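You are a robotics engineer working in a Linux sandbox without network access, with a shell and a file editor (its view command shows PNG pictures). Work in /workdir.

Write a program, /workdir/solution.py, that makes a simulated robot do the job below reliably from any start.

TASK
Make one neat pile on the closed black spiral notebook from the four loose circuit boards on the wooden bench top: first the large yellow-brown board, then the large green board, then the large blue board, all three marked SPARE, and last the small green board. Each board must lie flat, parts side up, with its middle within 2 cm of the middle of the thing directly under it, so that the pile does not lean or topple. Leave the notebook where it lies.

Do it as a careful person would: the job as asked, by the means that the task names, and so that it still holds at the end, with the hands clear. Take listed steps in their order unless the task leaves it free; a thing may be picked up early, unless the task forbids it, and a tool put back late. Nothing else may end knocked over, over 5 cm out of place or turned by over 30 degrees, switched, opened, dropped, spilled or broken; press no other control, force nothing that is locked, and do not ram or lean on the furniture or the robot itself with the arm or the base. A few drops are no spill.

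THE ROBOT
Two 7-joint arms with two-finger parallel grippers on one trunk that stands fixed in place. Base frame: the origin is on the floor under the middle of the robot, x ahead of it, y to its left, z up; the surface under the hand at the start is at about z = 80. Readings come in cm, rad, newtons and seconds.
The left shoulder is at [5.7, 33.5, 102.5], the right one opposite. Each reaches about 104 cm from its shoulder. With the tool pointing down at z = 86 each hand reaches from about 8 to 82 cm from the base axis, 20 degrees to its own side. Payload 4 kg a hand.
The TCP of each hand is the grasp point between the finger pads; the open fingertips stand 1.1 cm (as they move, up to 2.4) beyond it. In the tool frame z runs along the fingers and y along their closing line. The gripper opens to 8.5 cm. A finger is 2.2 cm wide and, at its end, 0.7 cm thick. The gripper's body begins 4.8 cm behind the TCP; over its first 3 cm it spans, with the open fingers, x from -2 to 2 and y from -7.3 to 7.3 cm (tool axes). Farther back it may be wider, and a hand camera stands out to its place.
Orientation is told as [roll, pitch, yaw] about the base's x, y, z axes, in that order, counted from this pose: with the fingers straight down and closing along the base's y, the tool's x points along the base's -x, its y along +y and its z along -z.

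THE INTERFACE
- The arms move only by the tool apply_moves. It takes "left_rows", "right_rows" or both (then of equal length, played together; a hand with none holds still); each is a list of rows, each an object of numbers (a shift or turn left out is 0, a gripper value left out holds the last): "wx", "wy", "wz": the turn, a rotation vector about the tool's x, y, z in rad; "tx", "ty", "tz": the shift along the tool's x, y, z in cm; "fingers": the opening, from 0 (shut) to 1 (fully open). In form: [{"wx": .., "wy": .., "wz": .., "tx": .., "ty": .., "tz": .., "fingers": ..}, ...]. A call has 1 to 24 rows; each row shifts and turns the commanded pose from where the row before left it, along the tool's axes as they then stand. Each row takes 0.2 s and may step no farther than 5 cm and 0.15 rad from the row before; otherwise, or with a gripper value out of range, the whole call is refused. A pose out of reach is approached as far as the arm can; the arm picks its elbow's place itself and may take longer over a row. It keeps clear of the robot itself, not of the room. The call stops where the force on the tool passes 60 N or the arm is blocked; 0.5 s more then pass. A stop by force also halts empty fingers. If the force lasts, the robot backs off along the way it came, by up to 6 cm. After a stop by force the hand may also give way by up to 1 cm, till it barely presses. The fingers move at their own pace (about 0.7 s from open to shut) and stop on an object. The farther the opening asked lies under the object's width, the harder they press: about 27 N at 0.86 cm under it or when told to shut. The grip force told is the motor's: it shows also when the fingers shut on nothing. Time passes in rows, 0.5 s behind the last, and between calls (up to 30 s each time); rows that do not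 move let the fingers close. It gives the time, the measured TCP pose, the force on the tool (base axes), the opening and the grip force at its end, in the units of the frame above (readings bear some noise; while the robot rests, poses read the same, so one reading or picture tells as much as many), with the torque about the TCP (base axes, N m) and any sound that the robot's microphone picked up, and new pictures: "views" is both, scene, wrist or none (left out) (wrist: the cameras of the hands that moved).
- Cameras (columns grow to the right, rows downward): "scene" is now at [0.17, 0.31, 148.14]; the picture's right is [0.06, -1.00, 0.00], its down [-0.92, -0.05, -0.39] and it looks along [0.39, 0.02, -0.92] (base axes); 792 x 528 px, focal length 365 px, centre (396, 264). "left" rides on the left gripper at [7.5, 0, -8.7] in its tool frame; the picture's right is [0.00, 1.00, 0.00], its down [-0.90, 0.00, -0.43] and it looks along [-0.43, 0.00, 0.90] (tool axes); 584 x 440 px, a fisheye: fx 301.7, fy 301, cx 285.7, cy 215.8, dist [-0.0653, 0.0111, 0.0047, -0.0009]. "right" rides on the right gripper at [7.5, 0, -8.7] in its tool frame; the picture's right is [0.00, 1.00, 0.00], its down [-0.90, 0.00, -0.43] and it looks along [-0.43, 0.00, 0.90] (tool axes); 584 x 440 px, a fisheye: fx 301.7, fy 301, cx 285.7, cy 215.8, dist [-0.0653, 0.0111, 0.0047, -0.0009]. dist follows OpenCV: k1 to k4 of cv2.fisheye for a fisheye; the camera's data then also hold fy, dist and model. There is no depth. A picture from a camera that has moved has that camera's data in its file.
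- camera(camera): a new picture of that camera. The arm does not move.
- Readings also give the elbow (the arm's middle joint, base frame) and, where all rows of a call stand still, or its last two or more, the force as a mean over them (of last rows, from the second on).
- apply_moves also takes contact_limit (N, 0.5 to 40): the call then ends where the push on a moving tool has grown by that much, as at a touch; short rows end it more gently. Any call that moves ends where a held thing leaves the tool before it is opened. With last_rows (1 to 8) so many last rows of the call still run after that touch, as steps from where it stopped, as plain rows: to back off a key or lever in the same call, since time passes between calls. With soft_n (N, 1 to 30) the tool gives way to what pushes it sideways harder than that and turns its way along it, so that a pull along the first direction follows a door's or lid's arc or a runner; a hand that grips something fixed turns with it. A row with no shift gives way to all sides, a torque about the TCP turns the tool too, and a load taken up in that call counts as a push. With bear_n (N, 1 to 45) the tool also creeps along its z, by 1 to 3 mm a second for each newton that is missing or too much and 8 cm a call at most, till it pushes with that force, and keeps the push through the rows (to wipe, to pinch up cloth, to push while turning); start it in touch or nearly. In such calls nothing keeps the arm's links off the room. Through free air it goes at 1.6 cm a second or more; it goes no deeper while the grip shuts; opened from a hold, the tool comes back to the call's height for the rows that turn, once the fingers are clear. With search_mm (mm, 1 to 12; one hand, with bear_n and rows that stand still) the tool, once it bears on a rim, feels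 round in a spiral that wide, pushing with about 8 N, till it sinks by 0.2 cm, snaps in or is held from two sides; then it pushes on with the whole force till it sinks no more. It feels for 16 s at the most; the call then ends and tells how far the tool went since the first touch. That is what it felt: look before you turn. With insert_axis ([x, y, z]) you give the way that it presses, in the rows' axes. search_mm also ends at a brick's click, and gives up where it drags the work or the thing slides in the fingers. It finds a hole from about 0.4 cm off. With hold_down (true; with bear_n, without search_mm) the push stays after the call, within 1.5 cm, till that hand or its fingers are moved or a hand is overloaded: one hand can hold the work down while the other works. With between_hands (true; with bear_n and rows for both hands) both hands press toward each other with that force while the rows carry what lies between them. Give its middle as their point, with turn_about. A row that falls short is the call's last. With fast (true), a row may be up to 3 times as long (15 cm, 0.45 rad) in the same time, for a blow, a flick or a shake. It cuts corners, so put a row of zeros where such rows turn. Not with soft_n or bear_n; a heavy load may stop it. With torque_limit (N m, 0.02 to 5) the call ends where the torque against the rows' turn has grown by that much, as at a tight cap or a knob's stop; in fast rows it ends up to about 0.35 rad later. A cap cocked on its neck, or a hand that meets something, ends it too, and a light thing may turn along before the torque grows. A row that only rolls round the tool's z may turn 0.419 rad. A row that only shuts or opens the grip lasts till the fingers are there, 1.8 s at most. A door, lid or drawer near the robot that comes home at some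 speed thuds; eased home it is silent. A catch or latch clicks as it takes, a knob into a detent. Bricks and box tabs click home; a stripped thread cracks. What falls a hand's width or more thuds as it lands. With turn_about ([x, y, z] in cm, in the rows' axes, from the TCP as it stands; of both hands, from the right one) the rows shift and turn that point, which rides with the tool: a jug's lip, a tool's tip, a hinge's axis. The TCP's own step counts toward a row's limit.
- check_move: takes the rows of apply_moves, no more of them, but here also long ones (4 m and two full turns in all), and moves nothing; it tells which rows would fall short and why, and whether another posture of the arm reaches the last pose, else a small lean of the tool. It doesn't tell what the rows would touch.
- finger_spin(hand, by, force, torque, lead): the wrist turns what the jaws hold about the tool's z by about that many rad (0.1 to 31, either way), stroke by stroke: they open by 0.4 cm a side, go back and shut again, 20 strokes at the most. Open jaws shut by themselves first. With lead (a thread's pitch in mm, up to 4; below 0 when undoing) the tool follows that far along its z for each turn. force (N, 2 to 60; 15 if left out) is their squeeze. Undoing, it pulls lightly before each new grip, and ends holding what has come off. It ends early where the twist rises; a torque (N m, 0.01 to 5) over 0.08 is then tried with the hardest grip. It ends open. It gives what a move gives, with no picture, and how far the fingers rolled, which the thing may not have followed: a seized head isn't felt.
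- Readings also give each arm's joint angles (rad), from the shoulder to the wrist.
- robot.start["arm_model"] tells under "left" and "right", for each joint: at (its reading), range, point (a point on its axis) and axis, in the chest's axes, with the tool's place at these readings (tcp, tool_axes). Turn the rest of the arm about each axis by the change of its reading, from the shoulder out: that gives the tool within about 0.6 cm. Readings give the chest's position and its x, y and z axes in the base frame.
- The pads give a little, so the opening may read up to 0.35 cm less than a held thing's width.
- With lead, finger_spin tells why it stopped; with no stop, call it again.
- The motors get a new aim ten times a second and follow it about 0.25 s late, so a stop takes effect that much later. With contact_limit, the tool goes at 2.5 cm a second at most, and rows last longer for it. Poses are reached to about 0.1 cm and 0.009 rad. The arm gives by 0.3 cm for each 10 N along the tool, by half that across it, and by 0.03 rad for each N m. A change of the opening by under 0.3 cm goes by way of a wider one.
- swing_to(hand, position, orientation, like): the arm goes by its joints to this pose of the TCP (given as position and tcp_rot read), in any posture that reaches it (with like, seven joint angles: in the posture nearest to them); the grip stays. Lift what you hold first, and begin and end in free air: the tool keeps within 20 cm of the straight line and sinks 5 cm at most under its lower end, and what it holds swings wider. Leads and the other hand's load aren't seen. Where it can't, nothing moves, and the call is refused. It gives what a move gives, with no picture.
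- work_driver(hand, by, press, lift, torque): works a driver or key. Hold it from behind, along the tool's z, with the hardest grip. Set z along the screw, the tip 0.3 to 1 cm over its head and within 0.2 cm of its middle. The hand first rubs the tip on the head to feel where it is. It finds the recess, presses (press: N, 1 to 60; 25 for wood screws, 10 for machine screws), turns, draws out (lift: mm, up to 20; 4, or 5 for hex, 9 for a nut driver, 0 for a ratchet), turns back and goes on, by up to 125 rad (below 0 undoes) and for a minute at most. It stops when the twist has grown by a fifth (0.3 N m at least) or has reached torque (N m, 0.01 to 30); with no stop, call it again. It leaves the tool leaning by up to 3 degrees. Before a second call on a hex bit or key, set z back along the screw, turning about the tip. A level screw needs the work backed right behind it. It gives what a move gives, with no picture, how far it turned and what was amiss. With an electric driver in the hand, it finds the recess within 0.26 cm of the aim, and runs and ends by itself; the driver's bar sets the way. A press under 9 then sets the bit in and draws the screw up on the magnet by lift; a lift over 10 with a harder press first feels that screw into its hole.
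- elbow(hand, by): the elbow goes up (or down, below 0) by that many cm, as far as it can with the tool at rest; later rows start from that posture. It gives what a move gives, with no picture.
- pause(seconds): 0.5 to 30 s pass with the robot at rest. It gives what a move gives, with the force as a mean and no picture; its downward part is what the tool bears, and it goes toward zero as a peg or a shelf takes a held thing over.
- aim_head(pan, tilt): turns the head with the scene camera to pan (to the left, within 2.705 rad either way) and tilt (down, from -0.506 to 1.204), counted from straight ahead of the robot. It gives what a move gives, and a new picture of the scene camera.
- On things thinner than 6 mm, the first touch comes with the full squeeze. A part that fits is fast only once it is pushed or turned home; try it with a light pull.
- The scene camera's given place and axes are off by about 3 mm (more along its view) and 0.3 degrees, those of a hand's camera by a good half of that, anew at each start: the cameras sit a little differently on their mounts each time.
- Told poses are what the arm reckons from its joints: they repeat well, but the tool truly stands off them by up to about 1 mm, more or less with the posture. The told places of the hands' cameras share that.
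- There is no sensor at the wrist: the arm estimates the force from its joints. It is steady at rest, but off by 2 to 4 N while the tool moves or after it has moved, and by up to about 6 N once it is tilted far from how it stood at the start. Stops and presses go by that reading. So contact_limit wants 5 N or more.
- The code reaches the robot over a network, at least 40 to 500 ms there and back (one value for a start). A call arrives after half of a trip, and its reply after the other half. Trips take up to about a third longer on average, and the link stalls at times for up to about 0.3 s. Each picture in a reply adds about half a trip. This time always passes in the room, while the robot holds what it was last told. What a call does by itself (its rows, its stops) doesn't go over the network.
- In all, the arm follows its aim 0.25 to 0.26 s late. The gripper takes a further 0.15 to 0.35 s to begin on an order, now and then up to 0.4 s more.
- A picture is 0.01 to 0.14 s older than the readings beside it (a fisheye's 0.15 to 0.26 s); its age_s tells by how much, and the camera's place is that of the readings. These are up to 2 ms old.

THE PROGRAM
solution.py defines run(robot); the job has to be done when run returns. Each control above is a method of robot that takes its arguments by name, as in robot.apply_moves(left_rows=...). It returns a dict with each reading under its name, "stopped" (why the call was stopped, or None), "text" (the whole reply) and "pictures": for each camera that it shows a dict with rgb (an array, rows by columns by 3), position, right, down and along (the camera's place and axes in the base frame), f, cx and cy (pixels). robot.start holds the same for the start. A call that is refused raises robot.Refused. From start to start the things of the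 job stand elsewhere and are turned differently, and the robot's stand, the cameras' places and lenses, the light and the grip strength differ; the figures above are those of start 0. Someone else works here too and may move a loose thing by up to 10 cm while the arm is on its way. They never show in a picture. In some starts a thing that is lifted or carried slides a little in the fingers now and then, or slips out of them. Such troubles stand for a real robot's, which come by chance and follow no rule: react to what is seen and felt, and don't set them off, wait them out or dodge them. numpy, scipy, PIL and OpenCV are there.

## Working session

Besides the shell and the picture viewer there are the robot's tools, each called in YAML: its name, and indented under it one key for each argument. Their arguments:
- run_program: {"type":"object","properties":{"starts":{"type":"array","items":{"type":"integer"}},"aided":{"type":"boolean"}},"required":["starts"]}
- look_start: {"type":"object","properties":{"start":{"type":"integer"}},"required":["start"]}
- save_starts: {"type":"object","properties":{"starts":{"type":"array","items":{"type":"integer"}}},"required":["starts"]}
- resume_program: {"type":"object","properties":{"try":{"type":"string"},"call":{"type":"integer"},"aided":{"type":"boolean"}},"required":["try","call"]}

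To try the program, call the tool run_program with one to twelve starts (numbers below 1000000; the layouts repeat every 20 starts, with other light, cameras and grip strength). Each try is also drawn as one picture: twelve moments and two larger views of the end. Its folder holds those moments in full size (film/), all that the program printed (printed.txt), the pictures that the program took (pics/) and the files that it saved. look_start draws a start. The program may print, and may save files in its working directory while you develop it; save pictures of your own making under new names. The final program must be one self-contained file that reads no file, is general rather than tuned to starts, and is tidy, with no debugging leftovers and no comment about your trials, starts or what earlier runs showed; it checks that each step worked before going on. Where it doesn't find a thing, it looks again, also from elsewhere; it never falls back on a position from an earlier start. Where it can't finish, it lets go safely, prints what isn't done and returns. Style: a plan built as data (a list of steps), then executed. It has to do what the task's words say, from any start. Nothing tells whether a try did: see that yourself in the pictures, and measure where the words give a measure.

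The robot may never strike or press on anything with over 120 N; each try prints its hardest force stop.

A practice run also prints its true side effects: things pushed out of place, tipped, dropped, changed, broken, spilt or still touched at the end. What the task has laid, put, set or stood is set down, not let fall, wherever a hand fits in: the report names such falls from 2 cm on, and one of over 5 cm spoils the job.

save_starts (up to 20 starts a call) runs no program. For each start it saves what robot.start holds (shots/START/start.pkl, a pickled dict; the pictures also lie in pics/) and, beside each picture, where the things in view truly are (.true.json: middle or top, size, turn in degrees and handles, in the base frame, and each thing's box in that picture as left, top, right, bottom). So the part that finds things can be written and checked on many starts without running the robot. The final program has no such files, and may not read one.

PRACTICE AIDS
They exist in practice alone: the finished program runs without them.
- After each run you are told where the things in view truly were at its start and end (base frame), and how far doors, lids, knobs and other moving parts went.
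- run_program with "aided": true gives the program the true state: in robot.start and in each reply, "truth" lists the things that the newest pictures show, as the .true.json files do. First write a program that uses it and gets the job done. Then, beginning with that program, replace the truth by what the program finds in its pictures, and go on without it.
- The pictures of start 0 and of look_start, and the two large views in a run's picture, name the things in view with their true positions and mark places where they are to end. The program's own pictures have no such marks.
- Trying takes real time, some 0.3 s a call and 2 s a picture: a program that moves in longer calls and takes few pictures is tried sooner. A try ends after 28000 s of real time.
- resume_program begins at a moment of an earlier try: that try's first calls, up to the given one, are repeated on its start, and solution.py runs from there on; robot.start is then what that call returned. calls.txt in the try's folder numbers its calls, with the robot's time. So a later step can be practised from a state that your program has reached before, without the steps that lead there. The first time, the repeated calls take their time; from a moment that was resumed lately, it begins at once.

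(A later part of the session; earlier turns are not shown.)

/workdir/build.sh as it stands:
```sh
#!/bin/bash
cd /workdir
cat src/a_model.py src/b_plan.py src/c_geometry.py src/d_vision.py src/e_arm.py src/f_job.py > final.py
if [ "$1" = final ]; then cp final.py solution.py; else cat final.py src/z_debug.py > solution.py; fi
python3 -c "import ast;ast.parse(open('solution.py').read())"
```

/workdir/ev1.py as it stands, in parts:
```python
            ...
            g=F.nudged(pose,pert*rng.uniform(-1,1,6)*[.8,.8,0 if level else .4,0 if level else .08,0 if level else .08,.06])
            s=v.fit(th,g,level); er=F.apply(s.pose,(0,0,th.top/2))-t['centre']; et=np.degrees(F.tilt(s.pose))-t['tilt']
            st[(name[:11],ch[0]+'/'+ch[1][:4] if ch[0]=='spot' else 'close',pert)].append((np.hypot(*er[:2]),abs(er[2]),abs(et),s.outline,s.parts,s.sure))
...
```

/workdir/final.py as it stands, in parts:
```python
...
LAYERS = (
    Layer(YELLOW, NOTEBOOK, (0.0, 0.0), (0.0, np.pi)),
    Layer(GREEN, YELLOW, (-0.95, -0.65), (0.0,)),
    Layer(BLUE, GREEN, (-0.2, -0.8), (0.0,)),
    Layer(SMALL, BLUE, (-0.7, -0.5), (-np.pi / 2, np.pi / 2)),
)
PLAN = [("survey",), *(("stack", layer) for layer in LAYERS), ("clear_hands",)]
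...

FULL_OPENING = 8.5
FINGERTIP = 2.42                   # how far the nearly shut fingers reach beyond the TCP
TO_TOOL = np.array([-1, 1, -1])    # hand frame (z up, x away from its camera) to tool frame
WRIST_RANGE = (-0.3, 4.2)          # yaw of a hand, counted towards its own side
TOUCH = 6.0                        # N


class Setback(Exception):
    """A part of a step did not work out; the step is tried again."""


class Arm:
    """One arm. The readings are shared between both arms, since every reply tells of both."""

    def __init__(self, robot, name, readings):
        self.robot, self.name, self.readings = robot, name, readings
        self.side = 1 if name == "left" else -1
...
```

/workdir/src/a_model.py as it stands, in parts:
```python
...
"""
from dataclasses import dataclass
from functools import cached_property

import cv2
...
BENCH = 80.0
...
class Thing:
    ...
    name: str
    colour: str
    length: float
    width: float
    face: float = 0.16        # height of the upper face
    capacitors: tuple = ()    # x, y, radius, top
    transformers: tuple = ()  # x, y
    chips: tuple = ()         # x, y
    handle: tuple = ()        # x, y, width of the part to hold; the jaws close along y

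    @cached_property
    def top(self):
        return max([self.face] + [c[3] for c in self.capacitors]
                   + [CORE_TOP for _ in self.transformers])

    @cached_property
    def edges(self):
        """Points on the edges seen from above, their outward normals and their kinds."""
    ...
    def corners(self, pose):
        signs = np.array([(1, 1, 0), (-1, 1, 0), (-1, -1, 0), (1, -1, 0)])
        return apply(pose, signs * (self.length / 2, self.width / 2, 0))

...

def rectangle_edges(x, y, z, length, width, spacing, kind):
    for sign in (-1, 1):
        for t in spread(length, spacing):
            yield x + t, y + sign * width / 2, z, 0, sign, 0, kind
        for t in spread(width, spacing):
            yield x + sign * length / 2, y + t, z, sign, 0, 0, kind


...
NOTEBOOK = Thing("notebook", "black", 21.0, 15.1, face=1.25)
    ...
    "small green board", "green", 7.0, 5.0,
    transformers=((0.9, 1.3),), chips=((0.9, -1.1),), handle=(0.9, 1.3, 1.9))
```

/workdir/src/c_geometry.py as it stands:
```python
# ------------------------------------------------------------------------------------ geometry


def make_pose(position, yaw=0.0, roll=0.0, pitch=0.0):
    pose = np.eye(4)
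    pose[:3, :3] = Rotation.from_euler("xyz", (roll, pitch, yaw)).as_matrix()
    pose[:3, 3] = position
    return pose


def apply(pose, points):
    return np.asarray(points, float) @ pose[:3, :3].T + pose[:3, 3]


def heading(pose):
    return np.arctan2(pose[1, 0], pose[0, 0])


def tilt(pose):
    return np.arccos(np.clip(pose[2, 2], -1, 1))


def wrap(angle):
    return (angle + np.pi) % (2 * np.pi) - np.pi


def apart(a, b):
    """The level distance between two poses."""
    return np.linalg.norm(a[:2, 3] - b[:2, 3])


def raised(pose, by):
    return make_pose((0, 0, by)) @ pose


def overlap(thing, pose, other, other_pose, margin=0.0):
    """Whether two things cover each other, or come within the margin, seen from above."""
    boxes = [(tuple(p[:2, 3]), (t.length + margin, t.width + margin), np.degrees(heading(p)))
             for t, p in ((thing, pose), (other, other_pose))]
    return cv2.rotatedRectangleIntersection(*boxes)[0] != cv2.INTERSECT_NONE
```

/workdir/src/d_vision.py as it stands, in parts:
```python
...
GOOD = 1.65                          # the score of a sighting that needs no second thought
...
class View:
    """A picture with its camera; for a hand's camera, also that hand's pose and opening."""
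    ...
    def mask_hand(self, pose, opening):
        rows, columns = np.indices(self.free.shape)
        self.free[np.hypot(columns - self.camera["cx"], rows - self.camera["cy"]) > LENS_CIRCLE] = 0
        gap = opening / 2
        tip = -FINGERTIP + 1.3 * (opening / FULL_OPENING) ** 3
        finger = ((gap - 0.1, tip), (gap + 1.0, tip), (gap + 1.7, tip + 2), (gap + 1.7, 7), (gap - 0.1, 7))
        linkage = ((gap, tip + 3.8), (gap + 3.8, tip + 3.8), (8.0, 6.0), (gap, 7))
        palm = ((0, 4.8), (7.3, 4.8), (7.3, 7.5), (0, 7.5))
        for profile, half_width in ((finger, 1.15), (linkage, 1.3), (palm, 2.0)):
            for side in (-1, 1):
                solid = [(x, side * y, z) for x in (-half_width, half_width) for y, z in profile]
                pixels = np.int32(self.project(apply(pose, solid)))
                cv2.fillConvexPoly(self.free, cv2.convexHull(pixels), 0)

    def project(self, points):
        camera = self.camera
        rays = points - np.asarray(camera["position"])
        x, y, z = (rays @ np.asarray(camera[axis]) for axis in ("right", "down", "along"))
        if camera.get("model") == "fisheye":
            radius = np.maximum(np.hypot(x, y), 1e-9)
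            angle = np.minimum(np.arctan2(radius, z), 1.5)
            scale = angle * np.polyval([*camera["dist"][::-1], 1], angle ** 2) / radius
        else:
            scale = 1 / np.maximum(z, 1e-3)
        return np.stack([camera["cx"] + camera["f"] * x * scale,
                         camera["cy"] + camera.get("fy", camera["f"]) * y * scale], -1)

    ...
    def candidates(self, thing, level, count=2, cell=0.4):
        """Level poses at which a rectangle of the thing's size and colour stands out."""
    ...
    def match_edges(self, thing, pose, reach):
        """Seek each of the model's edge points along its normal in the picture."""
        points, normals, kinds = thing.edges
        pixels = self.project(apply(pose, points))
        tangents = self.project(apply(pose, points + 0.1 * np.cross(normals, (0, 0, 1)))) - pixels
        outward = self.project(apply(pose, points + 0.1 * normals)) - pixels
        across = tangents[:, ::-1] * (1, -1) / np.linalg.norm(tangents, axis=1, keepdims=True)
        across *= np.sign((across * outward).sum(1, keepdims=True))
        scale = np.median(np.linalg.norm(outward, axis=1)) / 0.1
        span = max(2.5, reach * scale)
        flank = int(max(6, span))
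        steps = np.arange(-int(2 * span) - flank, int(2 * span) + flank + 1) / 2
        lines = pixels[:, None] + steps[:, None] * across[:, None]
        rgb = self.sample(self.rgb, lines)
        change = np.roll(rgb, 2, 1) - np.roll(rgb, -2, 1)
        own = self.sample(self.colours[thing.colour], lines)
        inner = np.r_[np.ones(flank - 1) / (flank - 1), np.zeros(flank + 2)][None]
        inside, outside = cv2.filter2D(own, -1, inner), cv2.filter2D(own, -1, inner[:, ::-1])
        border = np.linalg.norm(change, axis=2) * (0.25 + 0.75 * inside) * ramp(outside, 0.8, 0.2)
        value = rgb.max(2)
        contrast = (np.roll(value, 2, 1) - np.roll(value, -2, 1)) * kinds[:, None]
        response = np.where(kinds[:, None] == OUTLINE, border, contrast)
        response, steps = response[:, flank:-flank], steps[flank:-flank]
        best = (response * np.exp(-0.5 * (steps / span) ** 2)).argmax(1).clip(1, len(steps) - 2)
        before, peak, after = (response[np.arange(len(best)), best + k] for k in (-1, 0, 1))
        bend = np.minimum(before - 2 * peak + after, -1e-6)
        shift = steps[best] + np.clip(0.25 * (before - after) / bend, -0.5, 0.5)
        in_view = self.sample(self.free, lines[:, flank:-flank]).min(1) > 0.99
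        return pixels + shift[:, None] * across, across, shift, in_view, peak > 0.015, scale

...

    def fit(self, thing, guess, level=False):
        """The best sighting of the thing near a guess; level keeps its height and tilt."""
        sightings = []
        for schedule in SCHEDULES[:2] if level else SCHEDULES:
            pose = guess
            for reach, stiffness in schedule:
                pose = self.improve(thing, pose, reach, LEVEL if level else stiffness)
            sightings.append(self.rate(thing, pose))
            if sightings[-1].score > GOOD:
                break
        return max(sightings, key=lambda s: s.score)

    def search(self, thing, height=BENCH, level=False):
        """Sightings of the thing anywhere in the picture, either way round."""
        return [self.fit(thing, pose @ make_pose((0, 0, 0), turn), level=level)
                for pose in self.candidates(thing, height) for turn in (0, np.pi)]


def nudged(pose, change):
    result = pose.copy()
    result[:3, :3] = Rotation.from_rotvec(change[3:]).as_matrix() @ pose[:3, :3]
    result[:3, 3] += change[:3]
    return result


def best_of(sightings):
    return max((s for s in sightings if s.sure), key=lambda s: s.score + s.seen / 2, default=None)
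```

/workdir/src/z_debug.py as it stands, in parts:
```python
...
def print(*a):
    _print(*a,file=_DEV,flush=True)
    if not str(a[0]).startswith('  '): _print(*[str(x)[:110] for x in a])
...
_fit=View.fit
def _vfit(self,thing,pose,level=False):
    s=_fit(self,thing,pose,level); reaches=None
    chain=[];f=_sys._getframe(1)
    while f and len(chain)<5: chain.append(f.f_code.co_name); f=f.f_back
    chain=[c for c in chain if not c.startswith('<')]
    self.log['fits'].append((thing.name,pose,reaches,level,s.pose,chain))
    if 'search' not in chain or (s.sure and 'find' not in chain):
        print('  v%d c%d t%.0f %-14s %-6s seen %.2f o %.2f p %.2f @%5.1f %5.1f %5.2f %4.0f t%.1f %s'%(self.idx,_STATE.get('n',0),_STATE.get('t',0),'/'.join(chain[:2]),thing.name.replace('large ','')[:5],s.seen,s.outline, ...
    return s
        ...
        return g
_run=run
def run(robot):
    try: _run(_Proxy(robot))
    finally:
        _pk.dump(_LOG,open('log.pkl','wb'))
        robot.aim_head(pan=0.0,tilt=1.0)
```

View /workdir/runs/008_start3/film.png

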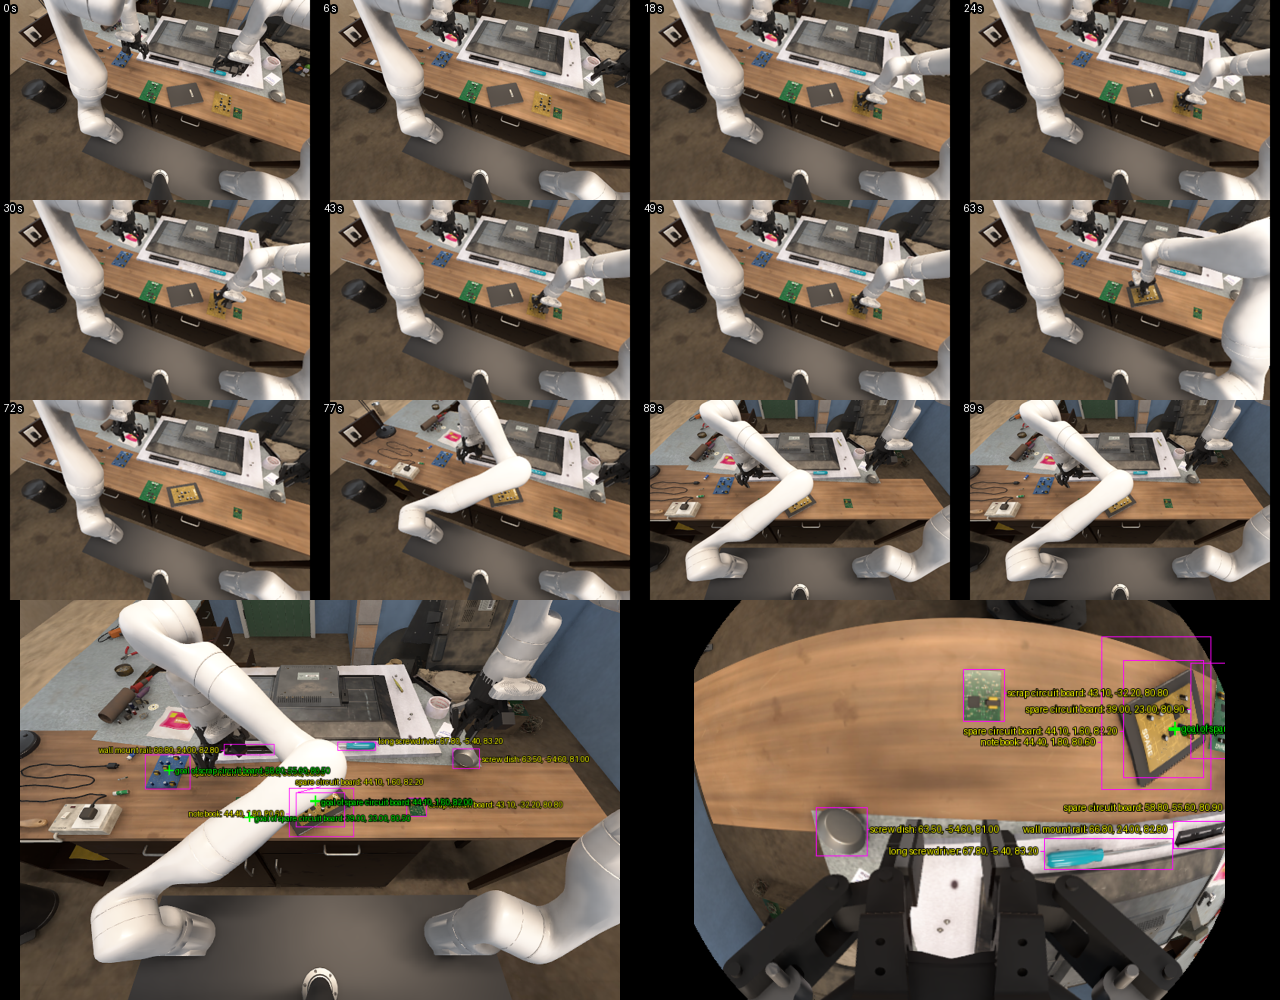

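```bash
cd /workdir; python3 - <<'E'
s=open('src/d_vision.py').read()
a=s.index("        gap = opening / 2\n"); b=s.index("    def project(")
s=s[:a]+'''        for solid in hand_solids(opening):
            cv2.fillConvexPoly(self.free, cv2.convexHull(np.int32(self.project(apply(pose, solid)))), 0)

'''+s[b:]
s=s.replace("across = tangents[:, ::-1] * (1, -1) / np.linalg.norm(tangents, axis=1, keepdims=True)","across = tangents[:, ::-1] * (1, -1) / (np.linalg.norm(tangents, axis=1)[:, None] + 1e-9)")
open('src/d_vision.py','w').write(s)

s=open('src/a_model.py').read()
s=s.replace("    handle: tuple = ()        # x, y, width of the part to hold; the jaws close along y\n","    handle: tuple = ()        # x, y, width of the part to hold it by\n    grips: tuple = (0, np.pi)  # the hand's headings in which its fingers fit between the parts\n")
s=s.replace("handle=(0.9, 1.3, 1.9))","handle=(0.9, 1.3, 1.9),\n    grips=(0, np.pi, np.pi / 2, -np.pi / 2))")
s+='''FULL_OPENING = 8.5
FINGERTIP = 2.42  # how far the nearly shut fingers reach beyond the TCP


def hand_solids(opening):
    """Corners of the fingers, linkages and palm in the hand's frame (z up, jaws along y)."""
    gap = opening / 2
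    tip = -FINGERTIP + 1.3 * (opening / FULL_OPENING) ** 3
    finger = ((gap - 0.1, tip), (gap + 1, tip), (gap + 1.7, tip + 2), (gap + 1.7, 7), (gap - 0.1, 7))
    linkage = ((gap, tip + 3.8), (gap + 3.8, tip + 3.8), (8, 6), (gap, 7))
    palm = ((0, 4.8), (7.3, 4.8), (7.3, 7.5), (0, 7.5))
    return [np.array([(x, side * y, z) for x in (-half, half) for y, z in profile])
            for profile, half in ((finger, 1.15), (linkage, 1.3), (palm, 2.0)) for side in (-1, 1)]


'''
open('src/a_model.py','w').write(s)
E
cat > src/e_arm.py <<'E'
# ------------------------------------------------------------------------------------ the arms

TO_TOOL = np.array([-1, 1, -1])  # from the hand's frame to the tool's
REST_JOINTS = (-0.75, 0.55, -1.15, 1.4, 0.5, 1.5, 2.5)  # elbow outwards
WRIST_RANGE = (-0.3, 4.7)        # yaw in that posture, counted towards the hand's own side
TOUCH = 6.0                      # N


class Setback(Exception):
    """A part of a step did not work out; the step is tried again."""


class Arm:
    """One arm. Both share their readings, since every reply tells of both."""

    def __init__(self, robot, name, readings):
        self.robot, self.name, self.readings = robot, name, readings
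        self.side = 1 if name == "left" else -1
        self.rest_pose = make_pose((48.0, 36.0 * self.side, BENCH + 28.0))
        self.resting = False

    @property
    def pose(self):
        roll, pitch, yaw = self.readings[f"{self.name}_tcp_rot"]
        return make_pose(self.readings[f"{self.name}_position"], yaw, roll, pitch)

    @property
    def opening(self):
        return self.readings[f"{self.name}_grip_width"]

    def wrist(self, pose):
        """The yaw of a pose, unwrapped about the middle of the wrist's range."""
        middle = np.mean(WRIST_RANGE)
        return middle + wrap(self.side * heading(pose) - middle)

    def rows_through(self, poses, step, opening=None):
        def coordinates(pose):
            roll, pitch, _ = Rotation.from_matrix(pose[:3, :3]).as_euler("xyz")
            return np.array([*pose[:3, 3], self.side * self.wrist(pose), roll, pitch])

        rows, here = [], self.pose
        fingers = {} if opening is None else {"fingers": opening / FULL_OPENING}
        for goal in poses:
            start, end = coordinates(here), coordinates(goal)
            count = max(1, np.linalg.norm((end - start)[:3]) / step,
                        np.abs((end - start)[3:]).sum() / 0.14)
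            for point in np.linspace(start, end, int(np.ceil(count)) + 1)[1:]:
                there = make_pose(point[:3], *point[3:])
                move = np.linalg.inv(here) @ there
                turn = Rotation.from_matrix(move[:3, :3]).as_rotvec()
                values = map(float, (*(move[:3, 3] * TO_TOOL), *(turn * TO_TOOL)))
                rows.append(dict(zip(("tx", "ty", "tz", "wx", "wy", "wz"), values), **fingers))
                here = there
        return rows

    def play(self, rows, **options):
        """Play the rows; tell why they were stopped, if they were."""
        self.resting = False
        for first in range(0, len(rows), 24):
            options[f"{self.name}_rows"] = rows[first:first + 24]
            reply = self.robot.apply_moves(**options)
            self.readings.update(reply)
            if reply["stopped"]:
                return reply["stopped"]
        return None

    def move(self, *poses, step=4.0, opening=None):
        """Go through the poses in straight lines, and come to rest at the last."""
        stopped = self.play(self.rows_through(poses, step, opening) + [{"tz": 0.0}])
        if stopped:
            raise Setback(stopped)
        miss = np.linalg.norm((self.pose - poses[-1])[:3, 3])
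        if miss > 1.0 or abs(wrap(heading(self.pose) - heading(poses[-1]))) > 0.05:
            raise Setback(f"the {self.name} hand fell short of its aim")

    def feel_to(self, pose, step=0.12):
        """Creep towards the pose; tell whether something was touched on the way."""
        return bool(self.play(self.rows_through([pose], step), contact_limit=TOUCH))

    def rise_to(self, height):
        if self.pose[2, 3] < height - 0.3:
            self.play(self.rows_through([raised(self.pose, height - self.pose[2, 3])], 3.0))

    def travel(self, pose, safe_height, opening=None):
        """Take the empty hand to the pose, moving sideways only above the safe height."""
        self.rise_to(safe_height)
        above = raised(pose, max(0.0, safe_height - pose[2, 3]))
        self.move(above, pose, opening=opening)

    def rest(self):
        """Park the hand high at its own side, in the posture that gives the wrist its range."""
        if self.resting:
            return
        self.rise_to(self.rest_pose[2, 3])
        try:
            self.readings.update(self.robot.swing_to(
                hand=self.name, position=self.rest_pose[:3, 3].tolist(),
                orientation=[0.0, 0.0, 0.0], like=list(REST_JOINTS)))
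        except self.robot.Refused:
            self.move(self.rest_pose)
        else:
            self.resting = True

    def set_opening(self, opening):
        self.play([{"fingers": opening / FULL_OPENING}])

    def view(self):
        picture = self.robot.camera(camera=self.name)["pictures"][self.name]
        return View(picture, self.pose, self.opening)


E
cat > src/f_job.py <<'E'
# ------------------------------------------------------------------------------------- the job

CARRY_HEIGHT = BENCH + 2.8  # underside of a carried board, clear of what lies on the bench
CLEARANCE = 1.6             # between a carried board and the pile
JAW_PLAY = 1.6              # how much wider than the handle the jaws open
MOST_OFF_PLACE = 0.6        # a board farther from its place is set down anew
MOST_OFF_MIDDLE = 1.8       # middle to middle; the task allows 2 cm
MOST_TILT = np.radians(7)
MOST_SETBACKS = 16


class Undone(Setback):
    """The work of the step before no longer holds."""


class Job:
    def __init__(self, robot):
        self.robot = robot
        readings = dict(robot.start)
        self.arms = [Arm(robot, name, readings) for name in ("left", "right")]
        self.arm = self.arms[0]  # the one at work
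        self.where = {}          # the pose in which each thing was last seen
        self.origin = {}         # the pose in which each board last lay clear on the bench
        self.pile = []           # the layers that are done
        self.held = None         # the board in the jaws
        self.lost = None         # a board that left the jaws away from its place

    # ---- reckoning

    def piled(self):
        return [NOTEBOOK, *(layer.board for layer in self.pile)]

    def covers(self, thing, pose, others, margin=0.0):
        return any(overlap(thing, pose, other, self.where[other], margin) for other in others)

    def summit(self, things):
        return max([BENCH, *(thing.summit(self.where[thing]) for thing in things)])

    def safe_height(self):
        """A height of the TCP at which the fingers pass over everything on the bench."""
        return max(BENCH + 8, self.summit(self.where) + 2) + FINGERTIP

    def heights_for(self, thing):
        """The heights at which a thing may lie: on the bench, or on the pile."""
        if thing is NOTEBOOK or NOTEBOOK not in self.where:
            return [BENCH]
        return [BENCH, self.summit(other for other in self.piled() if other is not thing)]

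    def place_for(self, layer):
        """The level pose for the layer's board on the thing under it, turned the least."""
        under = self.where[layer.under]
        yaw = min((heading(under) + turn for turn in layer.turns),
                  key=lambda a: abs(wrap(a - heading(self.where[layer.board]))))
        return make_pose(apply(under, (*layer.offset, layer.under.top)), yaw)

    def fault(self, layer, fussy=False):
        """What is wrong with the way the layer's board lies, if anything."""
        pose, place = self.where[layer.board], self.place_for(layer)
        if apart(pose, self.where[layer.under]) > MOST_OFF_MIDDLE:
            return f"is not on the middle of the {layer.under.name}"
        if tilt(pose) > MOST_TILT or abs(pose[2, 3] - place[2, 3]) > 0.9:
            return f"does not lie flat on the {layer.under.name}"
        if fussy and not near(pose, place, MOST_OFF_PLACE):
            return "lies askew"
        return None

    def grip_for(self, board, place):
        """The hand's pose in the board's frame: clear of the pile, and easy on the wrist."""
        x, y, width = board.handle
        hand = np.vstack(hand_solids(width + JAW_PLAY))

        def cost(grip):
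            start, end = self.where[board] @ grip, place @ grip
            turns = np.array([self.arm.wrist(start), self.arm.wrist(end)])
            excess = abs(turns - turns.clip(*WRIST_RANGE)).sum()
            bumps = sum(other.count_within(self.where[other], apply(start, hand), 0.5)
                        for other in self.piled()[1:] if other is not board)
            return 30 * excess + 3 * bumps + np.ptp(turns) + 0.2 * turns[0] + 2 * abs(grip[1, 0])

        return min((make_pose((x, y, board.face + FINGERTIP), turn) for turn in board.grips), key=cost)

    # ---- looking

    def wide_views(self):
        """Ever more pictures of the bench: from the hands at rest, the head, and other places."""
        self.clear_hands()
        for arm in self.arms:
            yield arm.view()
        yield View(self.robot.camera(camera="scene")["pictures"]["scene"])
        for x, y in ((48, 0), (46, 22), (46, 55), (60, 35)):
            for arm in self.arms:
                self.hand_over_to(arm)
                arm.travel(make_pose((x, y * arm.side, BENCH + 24)), self.safe_height())
                yield arm.view()

    def find(self, things):
        """Find the things roughly, wherever they lie."""
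        sightings = {thing: [] for thing in things}
        for count, view in enumerate(self.wide_views(), 1):
            for thing, found in sightings.items():
                found += view.search(thing, self.heights_for(thing))
            if count >= 3 and all(map(best_of, sightings.values())):
                break
        for thing, found in sightings.items():
            if not best_of(found):
                raise Setback(f"the {thing.name} is nowhere to be seen")
            self.where[thing] = best_of(found).pose

    def spot(self, view, thing):
        """Bring the thing's pose up to date from one picture; tell whether it showed."""
        sightings = [view.fit(thing, self.where[thing])]
        if not (sightings[0].sure and sightings[0].score > GOOD):
            sightings += view.search(thing, self.heights_for(thing))
        best = best_of(sightings)
        if best:
            self.where[thing] = best.pose
        return best is not None

    def inspect(self, thing, yaw):
        """Measure the thing's pose from above, following it if it has moved."""
        for aside in (0, 0, 0, 5, -5):
            expected, safe = self.where[thing], self.safe_height()
            height = max(expected[2, 3] + 0.85 * thing.length, safe)
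            self.arm.travel(make_pose((*expected[:2, 3], height), yaw) @ make_pose((4.2, aside, 0)), safe)
            view = self.arm.view()
            if not self.spot(view, thing):
                arm = self.arm
                self.find([thing])
                self.hand_over_to(arm)
            elif apart(self.where[thing], expected) < 4:
                return view
        raise Setback(f"there is no clear view of the {thing.name}")

    def in_hand(self, expected):
        """The pose of the held board in the hand's frame."""
        arm, board = self.arm, self.held
        if arm.opening < board.handle[2] / 2:
            raise Setback(f"the {board.name} has left the jaws")
        sighting = arm.view().fit(board, arm.pose @ expected)
        if not sighting.sure:
            raise Setback(f"the {board.name} does not show in the hand")
        self.where[board] = sighting.pose
        return np.linalg.inv(arm.pose) @ sighting.pose

    # ---- handling

    def hand_over_to(self, arm):
        """Make this the arm at work, with the other one out of its way."""
        for other in self.arms:
            if other is not arm:
                other.rest()
        self.arm = arm

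    def choose_arm(self, board):
        leftwards = self.where[board][1, 3] - self.where[NOTEBOOK][1, 3]
        self.hand_over_to(self.arm if abs(leftwards) < 6 else self.arms[int(leftwards < 0)])

    def reach_for(self, board, place):
        """Bring the open jaws down on both sides of the board's handle."""
        arm = self.arm
        for _ in range(4):
            grip, planned = self.grip_for(board, place), self.where[board]
            arm.travel(planned @ grip @ make_pose((0, 0, 2.8)), self.safe_height(),
                       opening=board.handle[2] + JAW_PLAY)
            if not self.spot(arm.view(), board):
                self.inspect(board, heading(arm.pose))
            elif near(self.where[board], planned, 0.7):
                break
        else:
            raise Setback(f"the {board.name} does not lie still")
        seat = self.where[board] @ grip
        arm.move(seat @ make_pose((0, 0, 2.3)))
        if not arm.feel_to(seat @ make_pose((0, 0, 0.9)), step=0.35):
            arm.feel_to(seat @ make_pose((0, 0, -0.7)))
        if (np.linalg.inv(seat) @ arm.pose)[2, 3] > 0.75:
            raise Setback(f"the fingers met something above the {board.name}")
        arm.move(arm.pose @ make_pose((0, 0, 0.2)))

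    def pick_up(self, board, place):
        """Take the board by its handle and lift it; return its pose in the hand's frame."""
        self.reach_for(board, place)
        arm = self.arm
        sighting = arm.view().fit(board, self.where[board])
        if not (sighting.sure and near(sighting.pose, self.where[board], 0.6)):
            raise Setback(f"the {board.name} is not between the fingers")
        if not self.covers(board, sighting.pose, self.piled()):
            self.origin[board] = make_pose((*sighting.pose[:2, 3], BENCH), heading(sighting.pose))
        self.held = board
        arm.set_opening(0.0)
        hold = np.linalg.inv(arm.pose) @ sighting.pose
        lift = max(CARRY_HEIGHT - board.corners(sighting.pose)[:, 2].min(), CLEARANCE)
        arm.move(raised(arm.pose, lift), step=1.0)
        return self.in_hand(hold)

    def carry(self, hold, place):
        """Bring the held board over its place: low over the bench, then higher over the pile."""
        arm, board = self.arm, self.held
        start = self.where[board]
        ahead, across = (place - start)[:2, 3]
        bend = (place[0, 3], start[1, 3] + np.clip(across, -abs(ahead), abs(ahead)))
        legs = np.linspace(start[:2, 3], bend, 30), np.linspace(bend, place[:2, 3], 90)
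        way = (make_pose((*point, start[2, 3]), heading(start)) for point in np.vstack(legs))
        obstacles = self.piled()[1:] or self.piled()
        low = list(takewhile(lambda pose: not self.covers(board, pose, obstacles, 2.0), way))
        if low and apart(low[-1], start) > 2:
            arm.move(*(pose @ np.linalg.inv(hold) for pose in low[29:30] + low[-1:]), step=3.0)
            hold = self.in_hand(hold)
        here = self.where[board]
        height = max(here[2, 3], self.summit(self.piled()) + CLEARANCE)
        high = (make_pose((*here[:2, 3], height), heading(here)),
                make_pose((*place[:2, 3], height), heading(here)),
                make_pose((*place[:2, 3], height), heading(place)))
        arm.move(*(pose @ np.linalg.inv(hold) for pose in high), step=3.0)
        return self.in_hand(hold)

    def set_down(self, hold, place):
        """Lower the held board till it bears on its place, and let go."""
        arm, board = self.arm, self.held
        for _ in range(4):
            seat = place @ np.linalg.inv(hold)
            arm.move(raised(seat, 0.9), step=0.6)
            if not arm.feel_to(raised(seat, -1.2)):
                raise Setback(f"nothing bears the {board.name}")
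            hold = self.in_hand(hold)
            if near(self.where[board], place, 0.35):
                self.let_go()
                return
            arm.move(raised(arm.pose, 1.0), step=0.6)
            hold = self.in_hand(hold)
        raise Setback(f"the {board.name} keeps sliding in the jaws")

    def let_go(self):
        board, self.held = self.held, None
        self.arm.set_opening(board.handle[2] + JAW_PLAY)
        self.arm.move(self.arm.pose @ make_pose((0, 0, 2.8)), step=1.0)

    def transfer(self, board, place):
        hold = self.pick_up(board, place)
        self.set_down(self.carry(hold, place), place)

    def make_safe(self):
        """Set down what is still held, and take the hands away."""
        if self.held:
            self.lost = self.held
            if self.arm.opening > self.held.handle[2] / 2:
                pose = self.arm.pose
                self.arm.feel_to(raised(pose, BENCH + FINGERTIP - pose[2, 3]), step=0.2)
            self.let_go()
        self.clear_hands()

    def check_base(self, layer, view):
        """See that what lies under the board is in order; if not, take the board off it."""
        board, under = layer.board, layer.under
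        if under is NOTEBOOK:
            in_order = self.spot(view, under)
        else:
            sighting = view.fit(under, self.where[under])
            if sighting.sure:
                self.where[under] = sighting.pose
            in_order = not self.fault(self.pile[-1])
        if not in_order and board in self.origin:
            self.transfer(board, self.origin[board])
        return in_order

    # ---- the steps of the plan

    def survey(self):
        self.find([NOTEBOOK, *(layer.board for layer in LAYERS)])

    def stack(self, layer):
        """Look, and move the layer's board, till it is seen to lie as it should."""
        board, under = layer.board, layer.under
        if self.lost:
            self.find([self.lost])
            self.lost = None
        for moves in range(5):
            self.choose_arm(board)
            place = self.place_for(layer)
            grip = self.grip_for(board, place)
            on_pile = self.covers(board, self.where[board], [under])
            if not on_pile:
                self.inspect(under, heading(place @ grip))
                if self.pile and self.fault(self.pile[-1]):
                    raise Undone(f"the {under.name} {self.fault(self.pile.pop())}")
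            view = self.inspect(board, heading(self.where[board] @ grip))
            if on_pile and not self.check_base(layer, view):
                continue
            if not self.fault(layer, fussy=moves < 3):
                self.pile.append(layer)
                return
            self.choose_arm(board)
            self.transfer(board, self.place_for(layer))
        raise Setback(f"the {board.name} is not seen to lie as it should")

    def clear_hands(self):
        for arm in sorted(self.arms, key=lambda other: other is not self.arm):
            arm.rest()


def run(robot):
    job = Job(robot)
    index, setbacks, shaken = 0, 0, False
    while index < len(PLAN) and setbacks <= MOST_SETBACKS:
        action, *arguments = PLAN[index]
        try:
            if shaken:
                job.make_safe()
            getattr(job, action)(*arguments)
            index, shaken = index + 1, False
        except (Setback, robot.Refused) as setback:
            print(f"Setback: {setback}")
            index -= isinstance(setback, Undone)
            setbacks, shaken = setbacks + 1, True
    if shaken:
        with suppress(Setback, robot.Refused):
            job.make_safe()
    for layer in LAYERS[len(job.pile):]:
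        print(f"Not done: the {layer.board.name} is not set on the {layer.under.name}.")
    if index == len(PLAN):
        print("The four boards are piled on the notebook.")
    elif len(job.pile) == len(LAYERS):
        print("Not done: the hands could not be taken clear.")
E
python3 - <<'E'
s=open('src/d_vision.py').read()
s=s.replace('''    def fit(self, thing, guess, level=False):
        """The best sighting of the thing near a guess; level keeps its height and tilt."""
        sightings = []
''','''    def fit(self, thing, guess):
        """The best sighting of the thing near a guess. The notebook is taken to lie level."""
        sightings, level = [], thing is NOTEBOOK
''')
a=s.index("    def search("); b=s.index("def nudged")
s=s[:a]+'''    def search(self, thing, heights):
        """Sightings of the thing anywhere in the picture, either way round."""
        return [self.fit(thing, pose @ make_pose((0, 0, 0), turn))
                for height in heights for pose in self.candidates(thing, height)
                for turn in (0, np.pi)]


'''+s[b:]
open('src/d_vision.py','w').write(s)
s=open('src/a_model.py').read()
s=s.replace("from dataclasses import dataclass\nfrom functools import cached_property\n","from contextlib import suppress\nfrom dataclasses import dataclass\nfrom functools import cached_property\nfrom itertools import takewhile\n")
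s=s.replace('''

def rectangle_edges''','''
    def count_within(self, pose, points, margin):
        """How many of the points lie in or under the thing, or within the margin of it."""
        x, y, z = apply(np.linalg.inv(pose), points).T
        beyond = np.max([abs(x) - self.length / 2, abs(y) - self.width / 2, z - self.top], axis=0)
        return int((beyond < margin).sum())


def rectangle_edges''',1)
open('src/a_model.py','w').write(s)
s=open('src/c_geometry.py').read()
s=s.replace('''def raised(''','''def near(a, b, distance):
    return apart(a, b) < distance and abs(wrap(heading(a) - heading(b))) < 0.1


def raised(''')
open('src/c_geometry.py','w').write(s)
s=open('src/z_debug.py').read()
s=s.replace("def _vfit(self,thing,pose,level=False):\n    s=_fit(self,thing,pose,level); reaches=None","def _vfit(self,thing,pose):\n    s=_fit(self,thing,pose); reaches=None; level=thing is NOTEBOOK")
s=s.replace("_run=run\n",'''_ih=Job.in_hand
def _inh(self,expected):
    h=_ih(self,expected); p=apply(h,(*self.held.handle[:2],self.held.face))
    print('  hold %s handle at %.2f %.2f %.2f tilt %.1f yaw %.1f w %.2f'%(self.held.name[:11],p[0],p[1],p[2]+FINGERTIP,np.degrees(tilt(h)),np.degrees(heading(h)),self.arm.opening)); return h
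Job.in_hand=_inh
_rest=Arm.rest
def _r(self):
    was=self.resting; _rest(self)
    if not was: print('  rest',self.name,self.resting,self.readings[self.name+'_joint angles'],self.readings['stopped'])
Arm.rest=_r
_run=run
''').replace("        robot.aim_head(pan=0.0,tilt=1.0)\n","""        r=robot.aim_head(pan=0.0,tilt=1.0); T=r.get('truth')
        if T:
            T=T['things'] if isinstance(T,dict) else T
            T=sorted([t for t in T if 'circuit' in t['name'] or 'noteb' in t['name']],key=lambda t:t['centre'][2])
            print('END '+' | '.join('%.2f t%d z%.1f'%(np.hypot(*(np.array(b['centre'])-a['centre'])[:2]),b['tilt'],b['centre'][2]) for a,b in zip(T,T[1:])))
""")
open('src/z_debug.py','w').write(s)
E
sed -i 's/v.fit(th,g,level)/v.fit(th,g)/' ev1.py; ./build.sh
```

```text
(no output)
```

run_program:
  starts: [3,4,5,6]
  aided: true

```text
start 3: the program ran to its end; ended at 259 s after 140 calls; force stops 0; side effects: none; picture: runs/009_start3/film.png
truly, at the start (base frame, cm): spare circuit board middle [46.6, -22.4, 80.9], turned 90.0 degrees; notebook middle [44.4, 1.8, 80.6], turned -149.0 degrees; spare circuit board middle [39.0, 23.0, 80.9], turned 90.0 degrees; spare circuit board middle [58.8, 55.6, 80.9], turned 90.0 degrees; scrap circuit board middle [43.1, -32.2, 80.8], turned 90.0 degrees; long screwdriver middle [67.8, -5.4, 83.2], turned 91.0 degrees; wall mount rail middle [66.8, 24.0, 82.8], turned 92.0 degrees; spares drawer middle [46.7, -7.7, 66.3], slid to 0.0 (shut 0.0, open 28.0); aa battery middle [48.5, 68.0, 80.7], turned 100.0 degrees; tool drawer middle [46.6, 54.7, 66.3], slid to -0.0 (shut 0.0, open 28.0); mains lead plug middle [38.4, 70.1, 84.2], turned 90.0 degrees; clear fuse middle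 [55.0, 70.5, 80.3], turned 115.0 degrees; mount bolt middle [84.5, -37.5, 82.4], turned 70.0 degrees
truly, at the end (base frame, cm): spare circuit board middle [44.2, 1.7, 82.2], turned 31.0 degrees; notebook middle [44.4, 1.8, 80.6], turned -149.0 degrees; spare circuit board middle [43.2, 2.1, 83.9], turned 31.0 degrees; spare circuit board middle [42.5, 1.7, 85.6], turned 31.0 degrees; scrap circuit board middle [41.9, 2.2, 87.2], turned 121.0 degrees; wall mount rail middle [66.8, 24.0, 82.8], turned 92.0 degrees; screw dish middle [63.5, -54.6, 81.0], turned 90.0 degrees; long screwdriver middle [67.8, -5.4, 83.2], turned 91.0 degrees; aa battery middle [48.5, 68.0, 80.7], turned 100.0 degrees; mains lead plug middle [38.4, 70.1, 84.2], turned 90.0 degrees
truly, parts that move: spares drawer slides from 0 (shut) to 280 (open) mm: 0 at the start, 0 to 0 on the way, 0 at the end; tool drawer slides from 0 (shut) to 280 (open) mm: -0 at the start, -0 to -0 on the way, -0 at the end; test socket switch turns from -12 (shut) to 12 (open) degrees: -12 at the start, -12 to -12 on the way, -12 at the end
Setback: the large green board has left the jaws
The four boards are piled on the notebook.
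END 0.22 t0 z82.2 | 1.08 t2 z83.9 | 0.81 t1 z85.6 | 0.78 t1 z87.2

start 4: the program ran to its end; ended at 279 s after 183 calls; force stops 0; side effects: none; picture: runs/009_start4/film.png
truly, at the start (base frame, cm): spare circuit board middle [47.5, -20.8, 80.9], turned 90.0 degrees; notebook middle [46.0, -5.0, 80.6], turned 90.0 degrees; spare circuit board middle [40.7, 10.4, 80.9], turned 90.0 degrees; spare circuit board middle [46.9, 24.5, 80.9], turned 90.0 degrees; scrap circuit board middle [39.1, -48.9, 80.8], turned 90.0 degrees; wall mount rail middle [66.8, 19.0, 82.8], turned 92.0 degrees; long screwdriver middle [67.8, -10.4, 83.2], turned 91.0 degrees; spares drawer middle [46.7, -12.7, 66.3], slid to 0.0 (shut 0.0, open 28.0)
truly, at the end (base frame, cm): spare circuit board middle [46.0, -4.8, 82.2], turned 90.0 degrees; notebook middle [46.0, -5.0, 80.6], turned 90.0 degrees; spare circuit board middle [45.0, -5.4, 83.9], turned 90.0 degrees; spare circuit board middle [44.8, -6.2, 85.6], turned 89.0 degrees; scrap circuit board middle [44.2, -6.8, 87.2], turned -179.0 degrees; wall mount rail middle [66.8, 19.0, 82.8], turned 92.0 degrees; long screwdriver middle [67.8, -10.4, 83.2], turned 91.0 degrees; aa battery middle [48.5, 63.0, 80.7], turned 100.0 degrees; mains lead plug middle [38.4, 65.1, 84.2], turned 90.0 degrees; screw dish middle [63.5, -59.6, 81.0], turned 90.0 degrees; clear fuse middle [55.0, 65.5, 80.3], turned 115.0 degrees; tool drawer middle [46.6, 49.7, 66.3], slid to -0.0 (shut 0.0, open 28.0); aa battery middle [66.0, 66.5, 80.7], turned 165.0 degrees
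truly, parts that move: spares drawer slides from 0 (shut) to 280 (open) mm: 0 at the start, 0 to 0 on the way, 0 at the end; tool drawer slides from 0 (shut) to 280 (open) mm: -0 at the start, -0 to -0 on the way, -0 at the end
Setback: stopped in row 5 (left hand): the held thing left the tool; the commanded pose is now the measured on
Setback: stopped in row 11 (right hand): the held thing left the tool; the commanded pose is now the measured 
Setback: stopped in row 11 (right hand): the held thing left the tool; the commanded pose is now the measured 
The four boards are piled on the notebook.
END 0.20 t0 z82.2 | 1.17 t2 z83.9 | 0.82 t1 z85.6 | 0.85 t1 z87.2

start 5: the program ran to its end; ended at 181 s after 117 calls; force stops 0; side effects: none; picture: runs/009_start5/film.png
truly, at the start (base frame, cm): spare circuit board middle [34.2, -39.1, 80.9], turned 90.0 degrees; notebook middle [40.0, 2.4, 80.6], turned 161.0 degrees; spare circuit board middle [36.9, 35.2, 80.9], turned 90.0 degrees; spare circuit board middle [46.9, 57.7, 80.9], turned 90.0 degrees; scrap circuit board middle [49.2, -44.3, 80.8], turned 90.0 degrees; wall mount rail middle [61.8, 24.0, 82.8], turned 92.0 degrees; long screwdriver middle [62.8, -5.4, 83.2], turned 91.0 degrees; aa battery middle [43.5, 68.0, 80.7], turned 100.0 degrees; spares drawer middle [41.7, -7.7, 66.3], slid to 0.0 (shut 0.0, open 28.0); clear fuse middle [50.0, 70.5, 80.3], turned 115.0 degrees; plastic bag middle [78.9, 59.9, 80.4]; tool drawer middle [41.7, 54.7, 66.3], slid to -0.0 (shut 0.0, open 28.0); aa battery middle [61.0, 71.5, 80.7], turned 165.0 degrees; mains lead plug middle [33.4, 70.1, 84.2], turned 90.0 degrees
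truly, at the end (base frame, cm): spare circuit board middle [39.9, 2.4, 82.2], turned 161.0 degrees; notebook middle [40.0, 2.4, 80.6], turned 161.0 degrees; spare circuit board middle [40.3, 1.2, 83.9], turned 161.0 degrees; spare circuit board middle [40.9, 0.7, 85.6], turned 161.0 degrees; scrap circuit board middle [41.2, -0.1, 87.2], turned 72.0 degrees; wall mount rail middle [61.8, 24.0, 82.8], turned 92.0 degrees; screw dish middle [58.5, -54.6, 81.0], turned 90.0 degrees; long screwdriver middle [62.8, -5.4, 83.2], turned 91.0 degrees; repair slip middle [74.0, -53.5, 80.1], its own corners [[76.1, -59.6, 80.0], [80.4, -53.4, 80.0], [71.8, -47.4, 80.0], [67.6, -53.6, 80.0]], 100% lying open; aa battery middle [43.5, 68.0, 80.7], turned 100.0 degrees; mains lead plug middle [33.4, 70.1, 84.2], turned 90.0 degrees; clear fuse middle [50.0, 70.5, 80.3], turned 115.0 degrees
truly, parts that move: spares drawer slides from 0 (shut) to 280 (open) mm: 0 at the start, 0 to 0 on the way, 0 at the end; tool drawer slides from 0 (shut) to 280 (open) mm: -0 at the start, -0 to -0 on the way, -0 at the end; test socket switch turns from -12 (shut) to 12 (open) degrees: -12 at the start, -12 to -12 on the way, -12 at the end
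The four boards are piled on the notebook.
END 0.10 t0 z82.2 | 1.26 t2 z83.9 | 0.78 t1 z85.6 | 0.85 t1 z87.2

start 6: the program ran to its end; ended at 170 s after 116 calls; force stops 0; side effects: none; picture: runs/009_start6/film.png
truly, at the start (base frame, cm): spare circuit board middle [45.5, -43.9, 80.9], turned 90.0 degrees; notebook middle [46.8, -4.2, 80.6], turned 5.0 degrees; spare circuit board middle [52.8, 22.7, 80.9], turned 90.0 degrees; spare circuit board middle [44.9, 35.4, 80.9], turned 90.0 degrees; scrap circuit board middle [50.8, -32.4, 80.8], turned 90.0 degrees; wall mount rail middle [71.8, 24.0, 82.8], turned 92.0 degrees; long screwdriver middle [72.8, -5.4, 83.2], turned 91.0 degrees
truly, at the end (base frame, cm): spare circuit board middle [46.9, -4.1, 82.2], turned 5.0 degrees; notebook middle [46.8, -4.2, 80.6], turned 5.0 degrees; spare circuit board middle [46.3, -3.2, 83.9], turned 4.0 degrees; spare circuit board middle [45.6, -3.1, 85.6], turned 5.0 degrees; scrap circuit board middle [45.0, -2.4, 87.2], turned 95.0 degrees; wall mount rail middle [71.8, 24.0, 82.8], turned 92.0 degrees; screw dish middle [68.5, -54.6, 81.0], turned 90.0 degrees; long screwdriver middle [72.8, -5.4, 83.2], turned 91.0 degrees; mains lead plug middle [43.4, 70.1, 84.2], turned 90.0 degrees; aa battery middle [53.5, 68.0, 80.7], turned 100.0 degrees
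truly, parts that move: spares drawer slides from 0 (shut) to 280 (open) mm: 0 at the start, 0 to 0 on the way, 0 at the end; tool drawer slides from 0 (shut) to 280 (open) mm: -0 at the start, -0 to -0 on the way, -0 at the end
The four boards are piled on the notebook.
END 0.14 t0 z82.2 | 1.08 t2 z83.9 | 0.71 t1 z85.6 | 0.92 t1 z87.2
```

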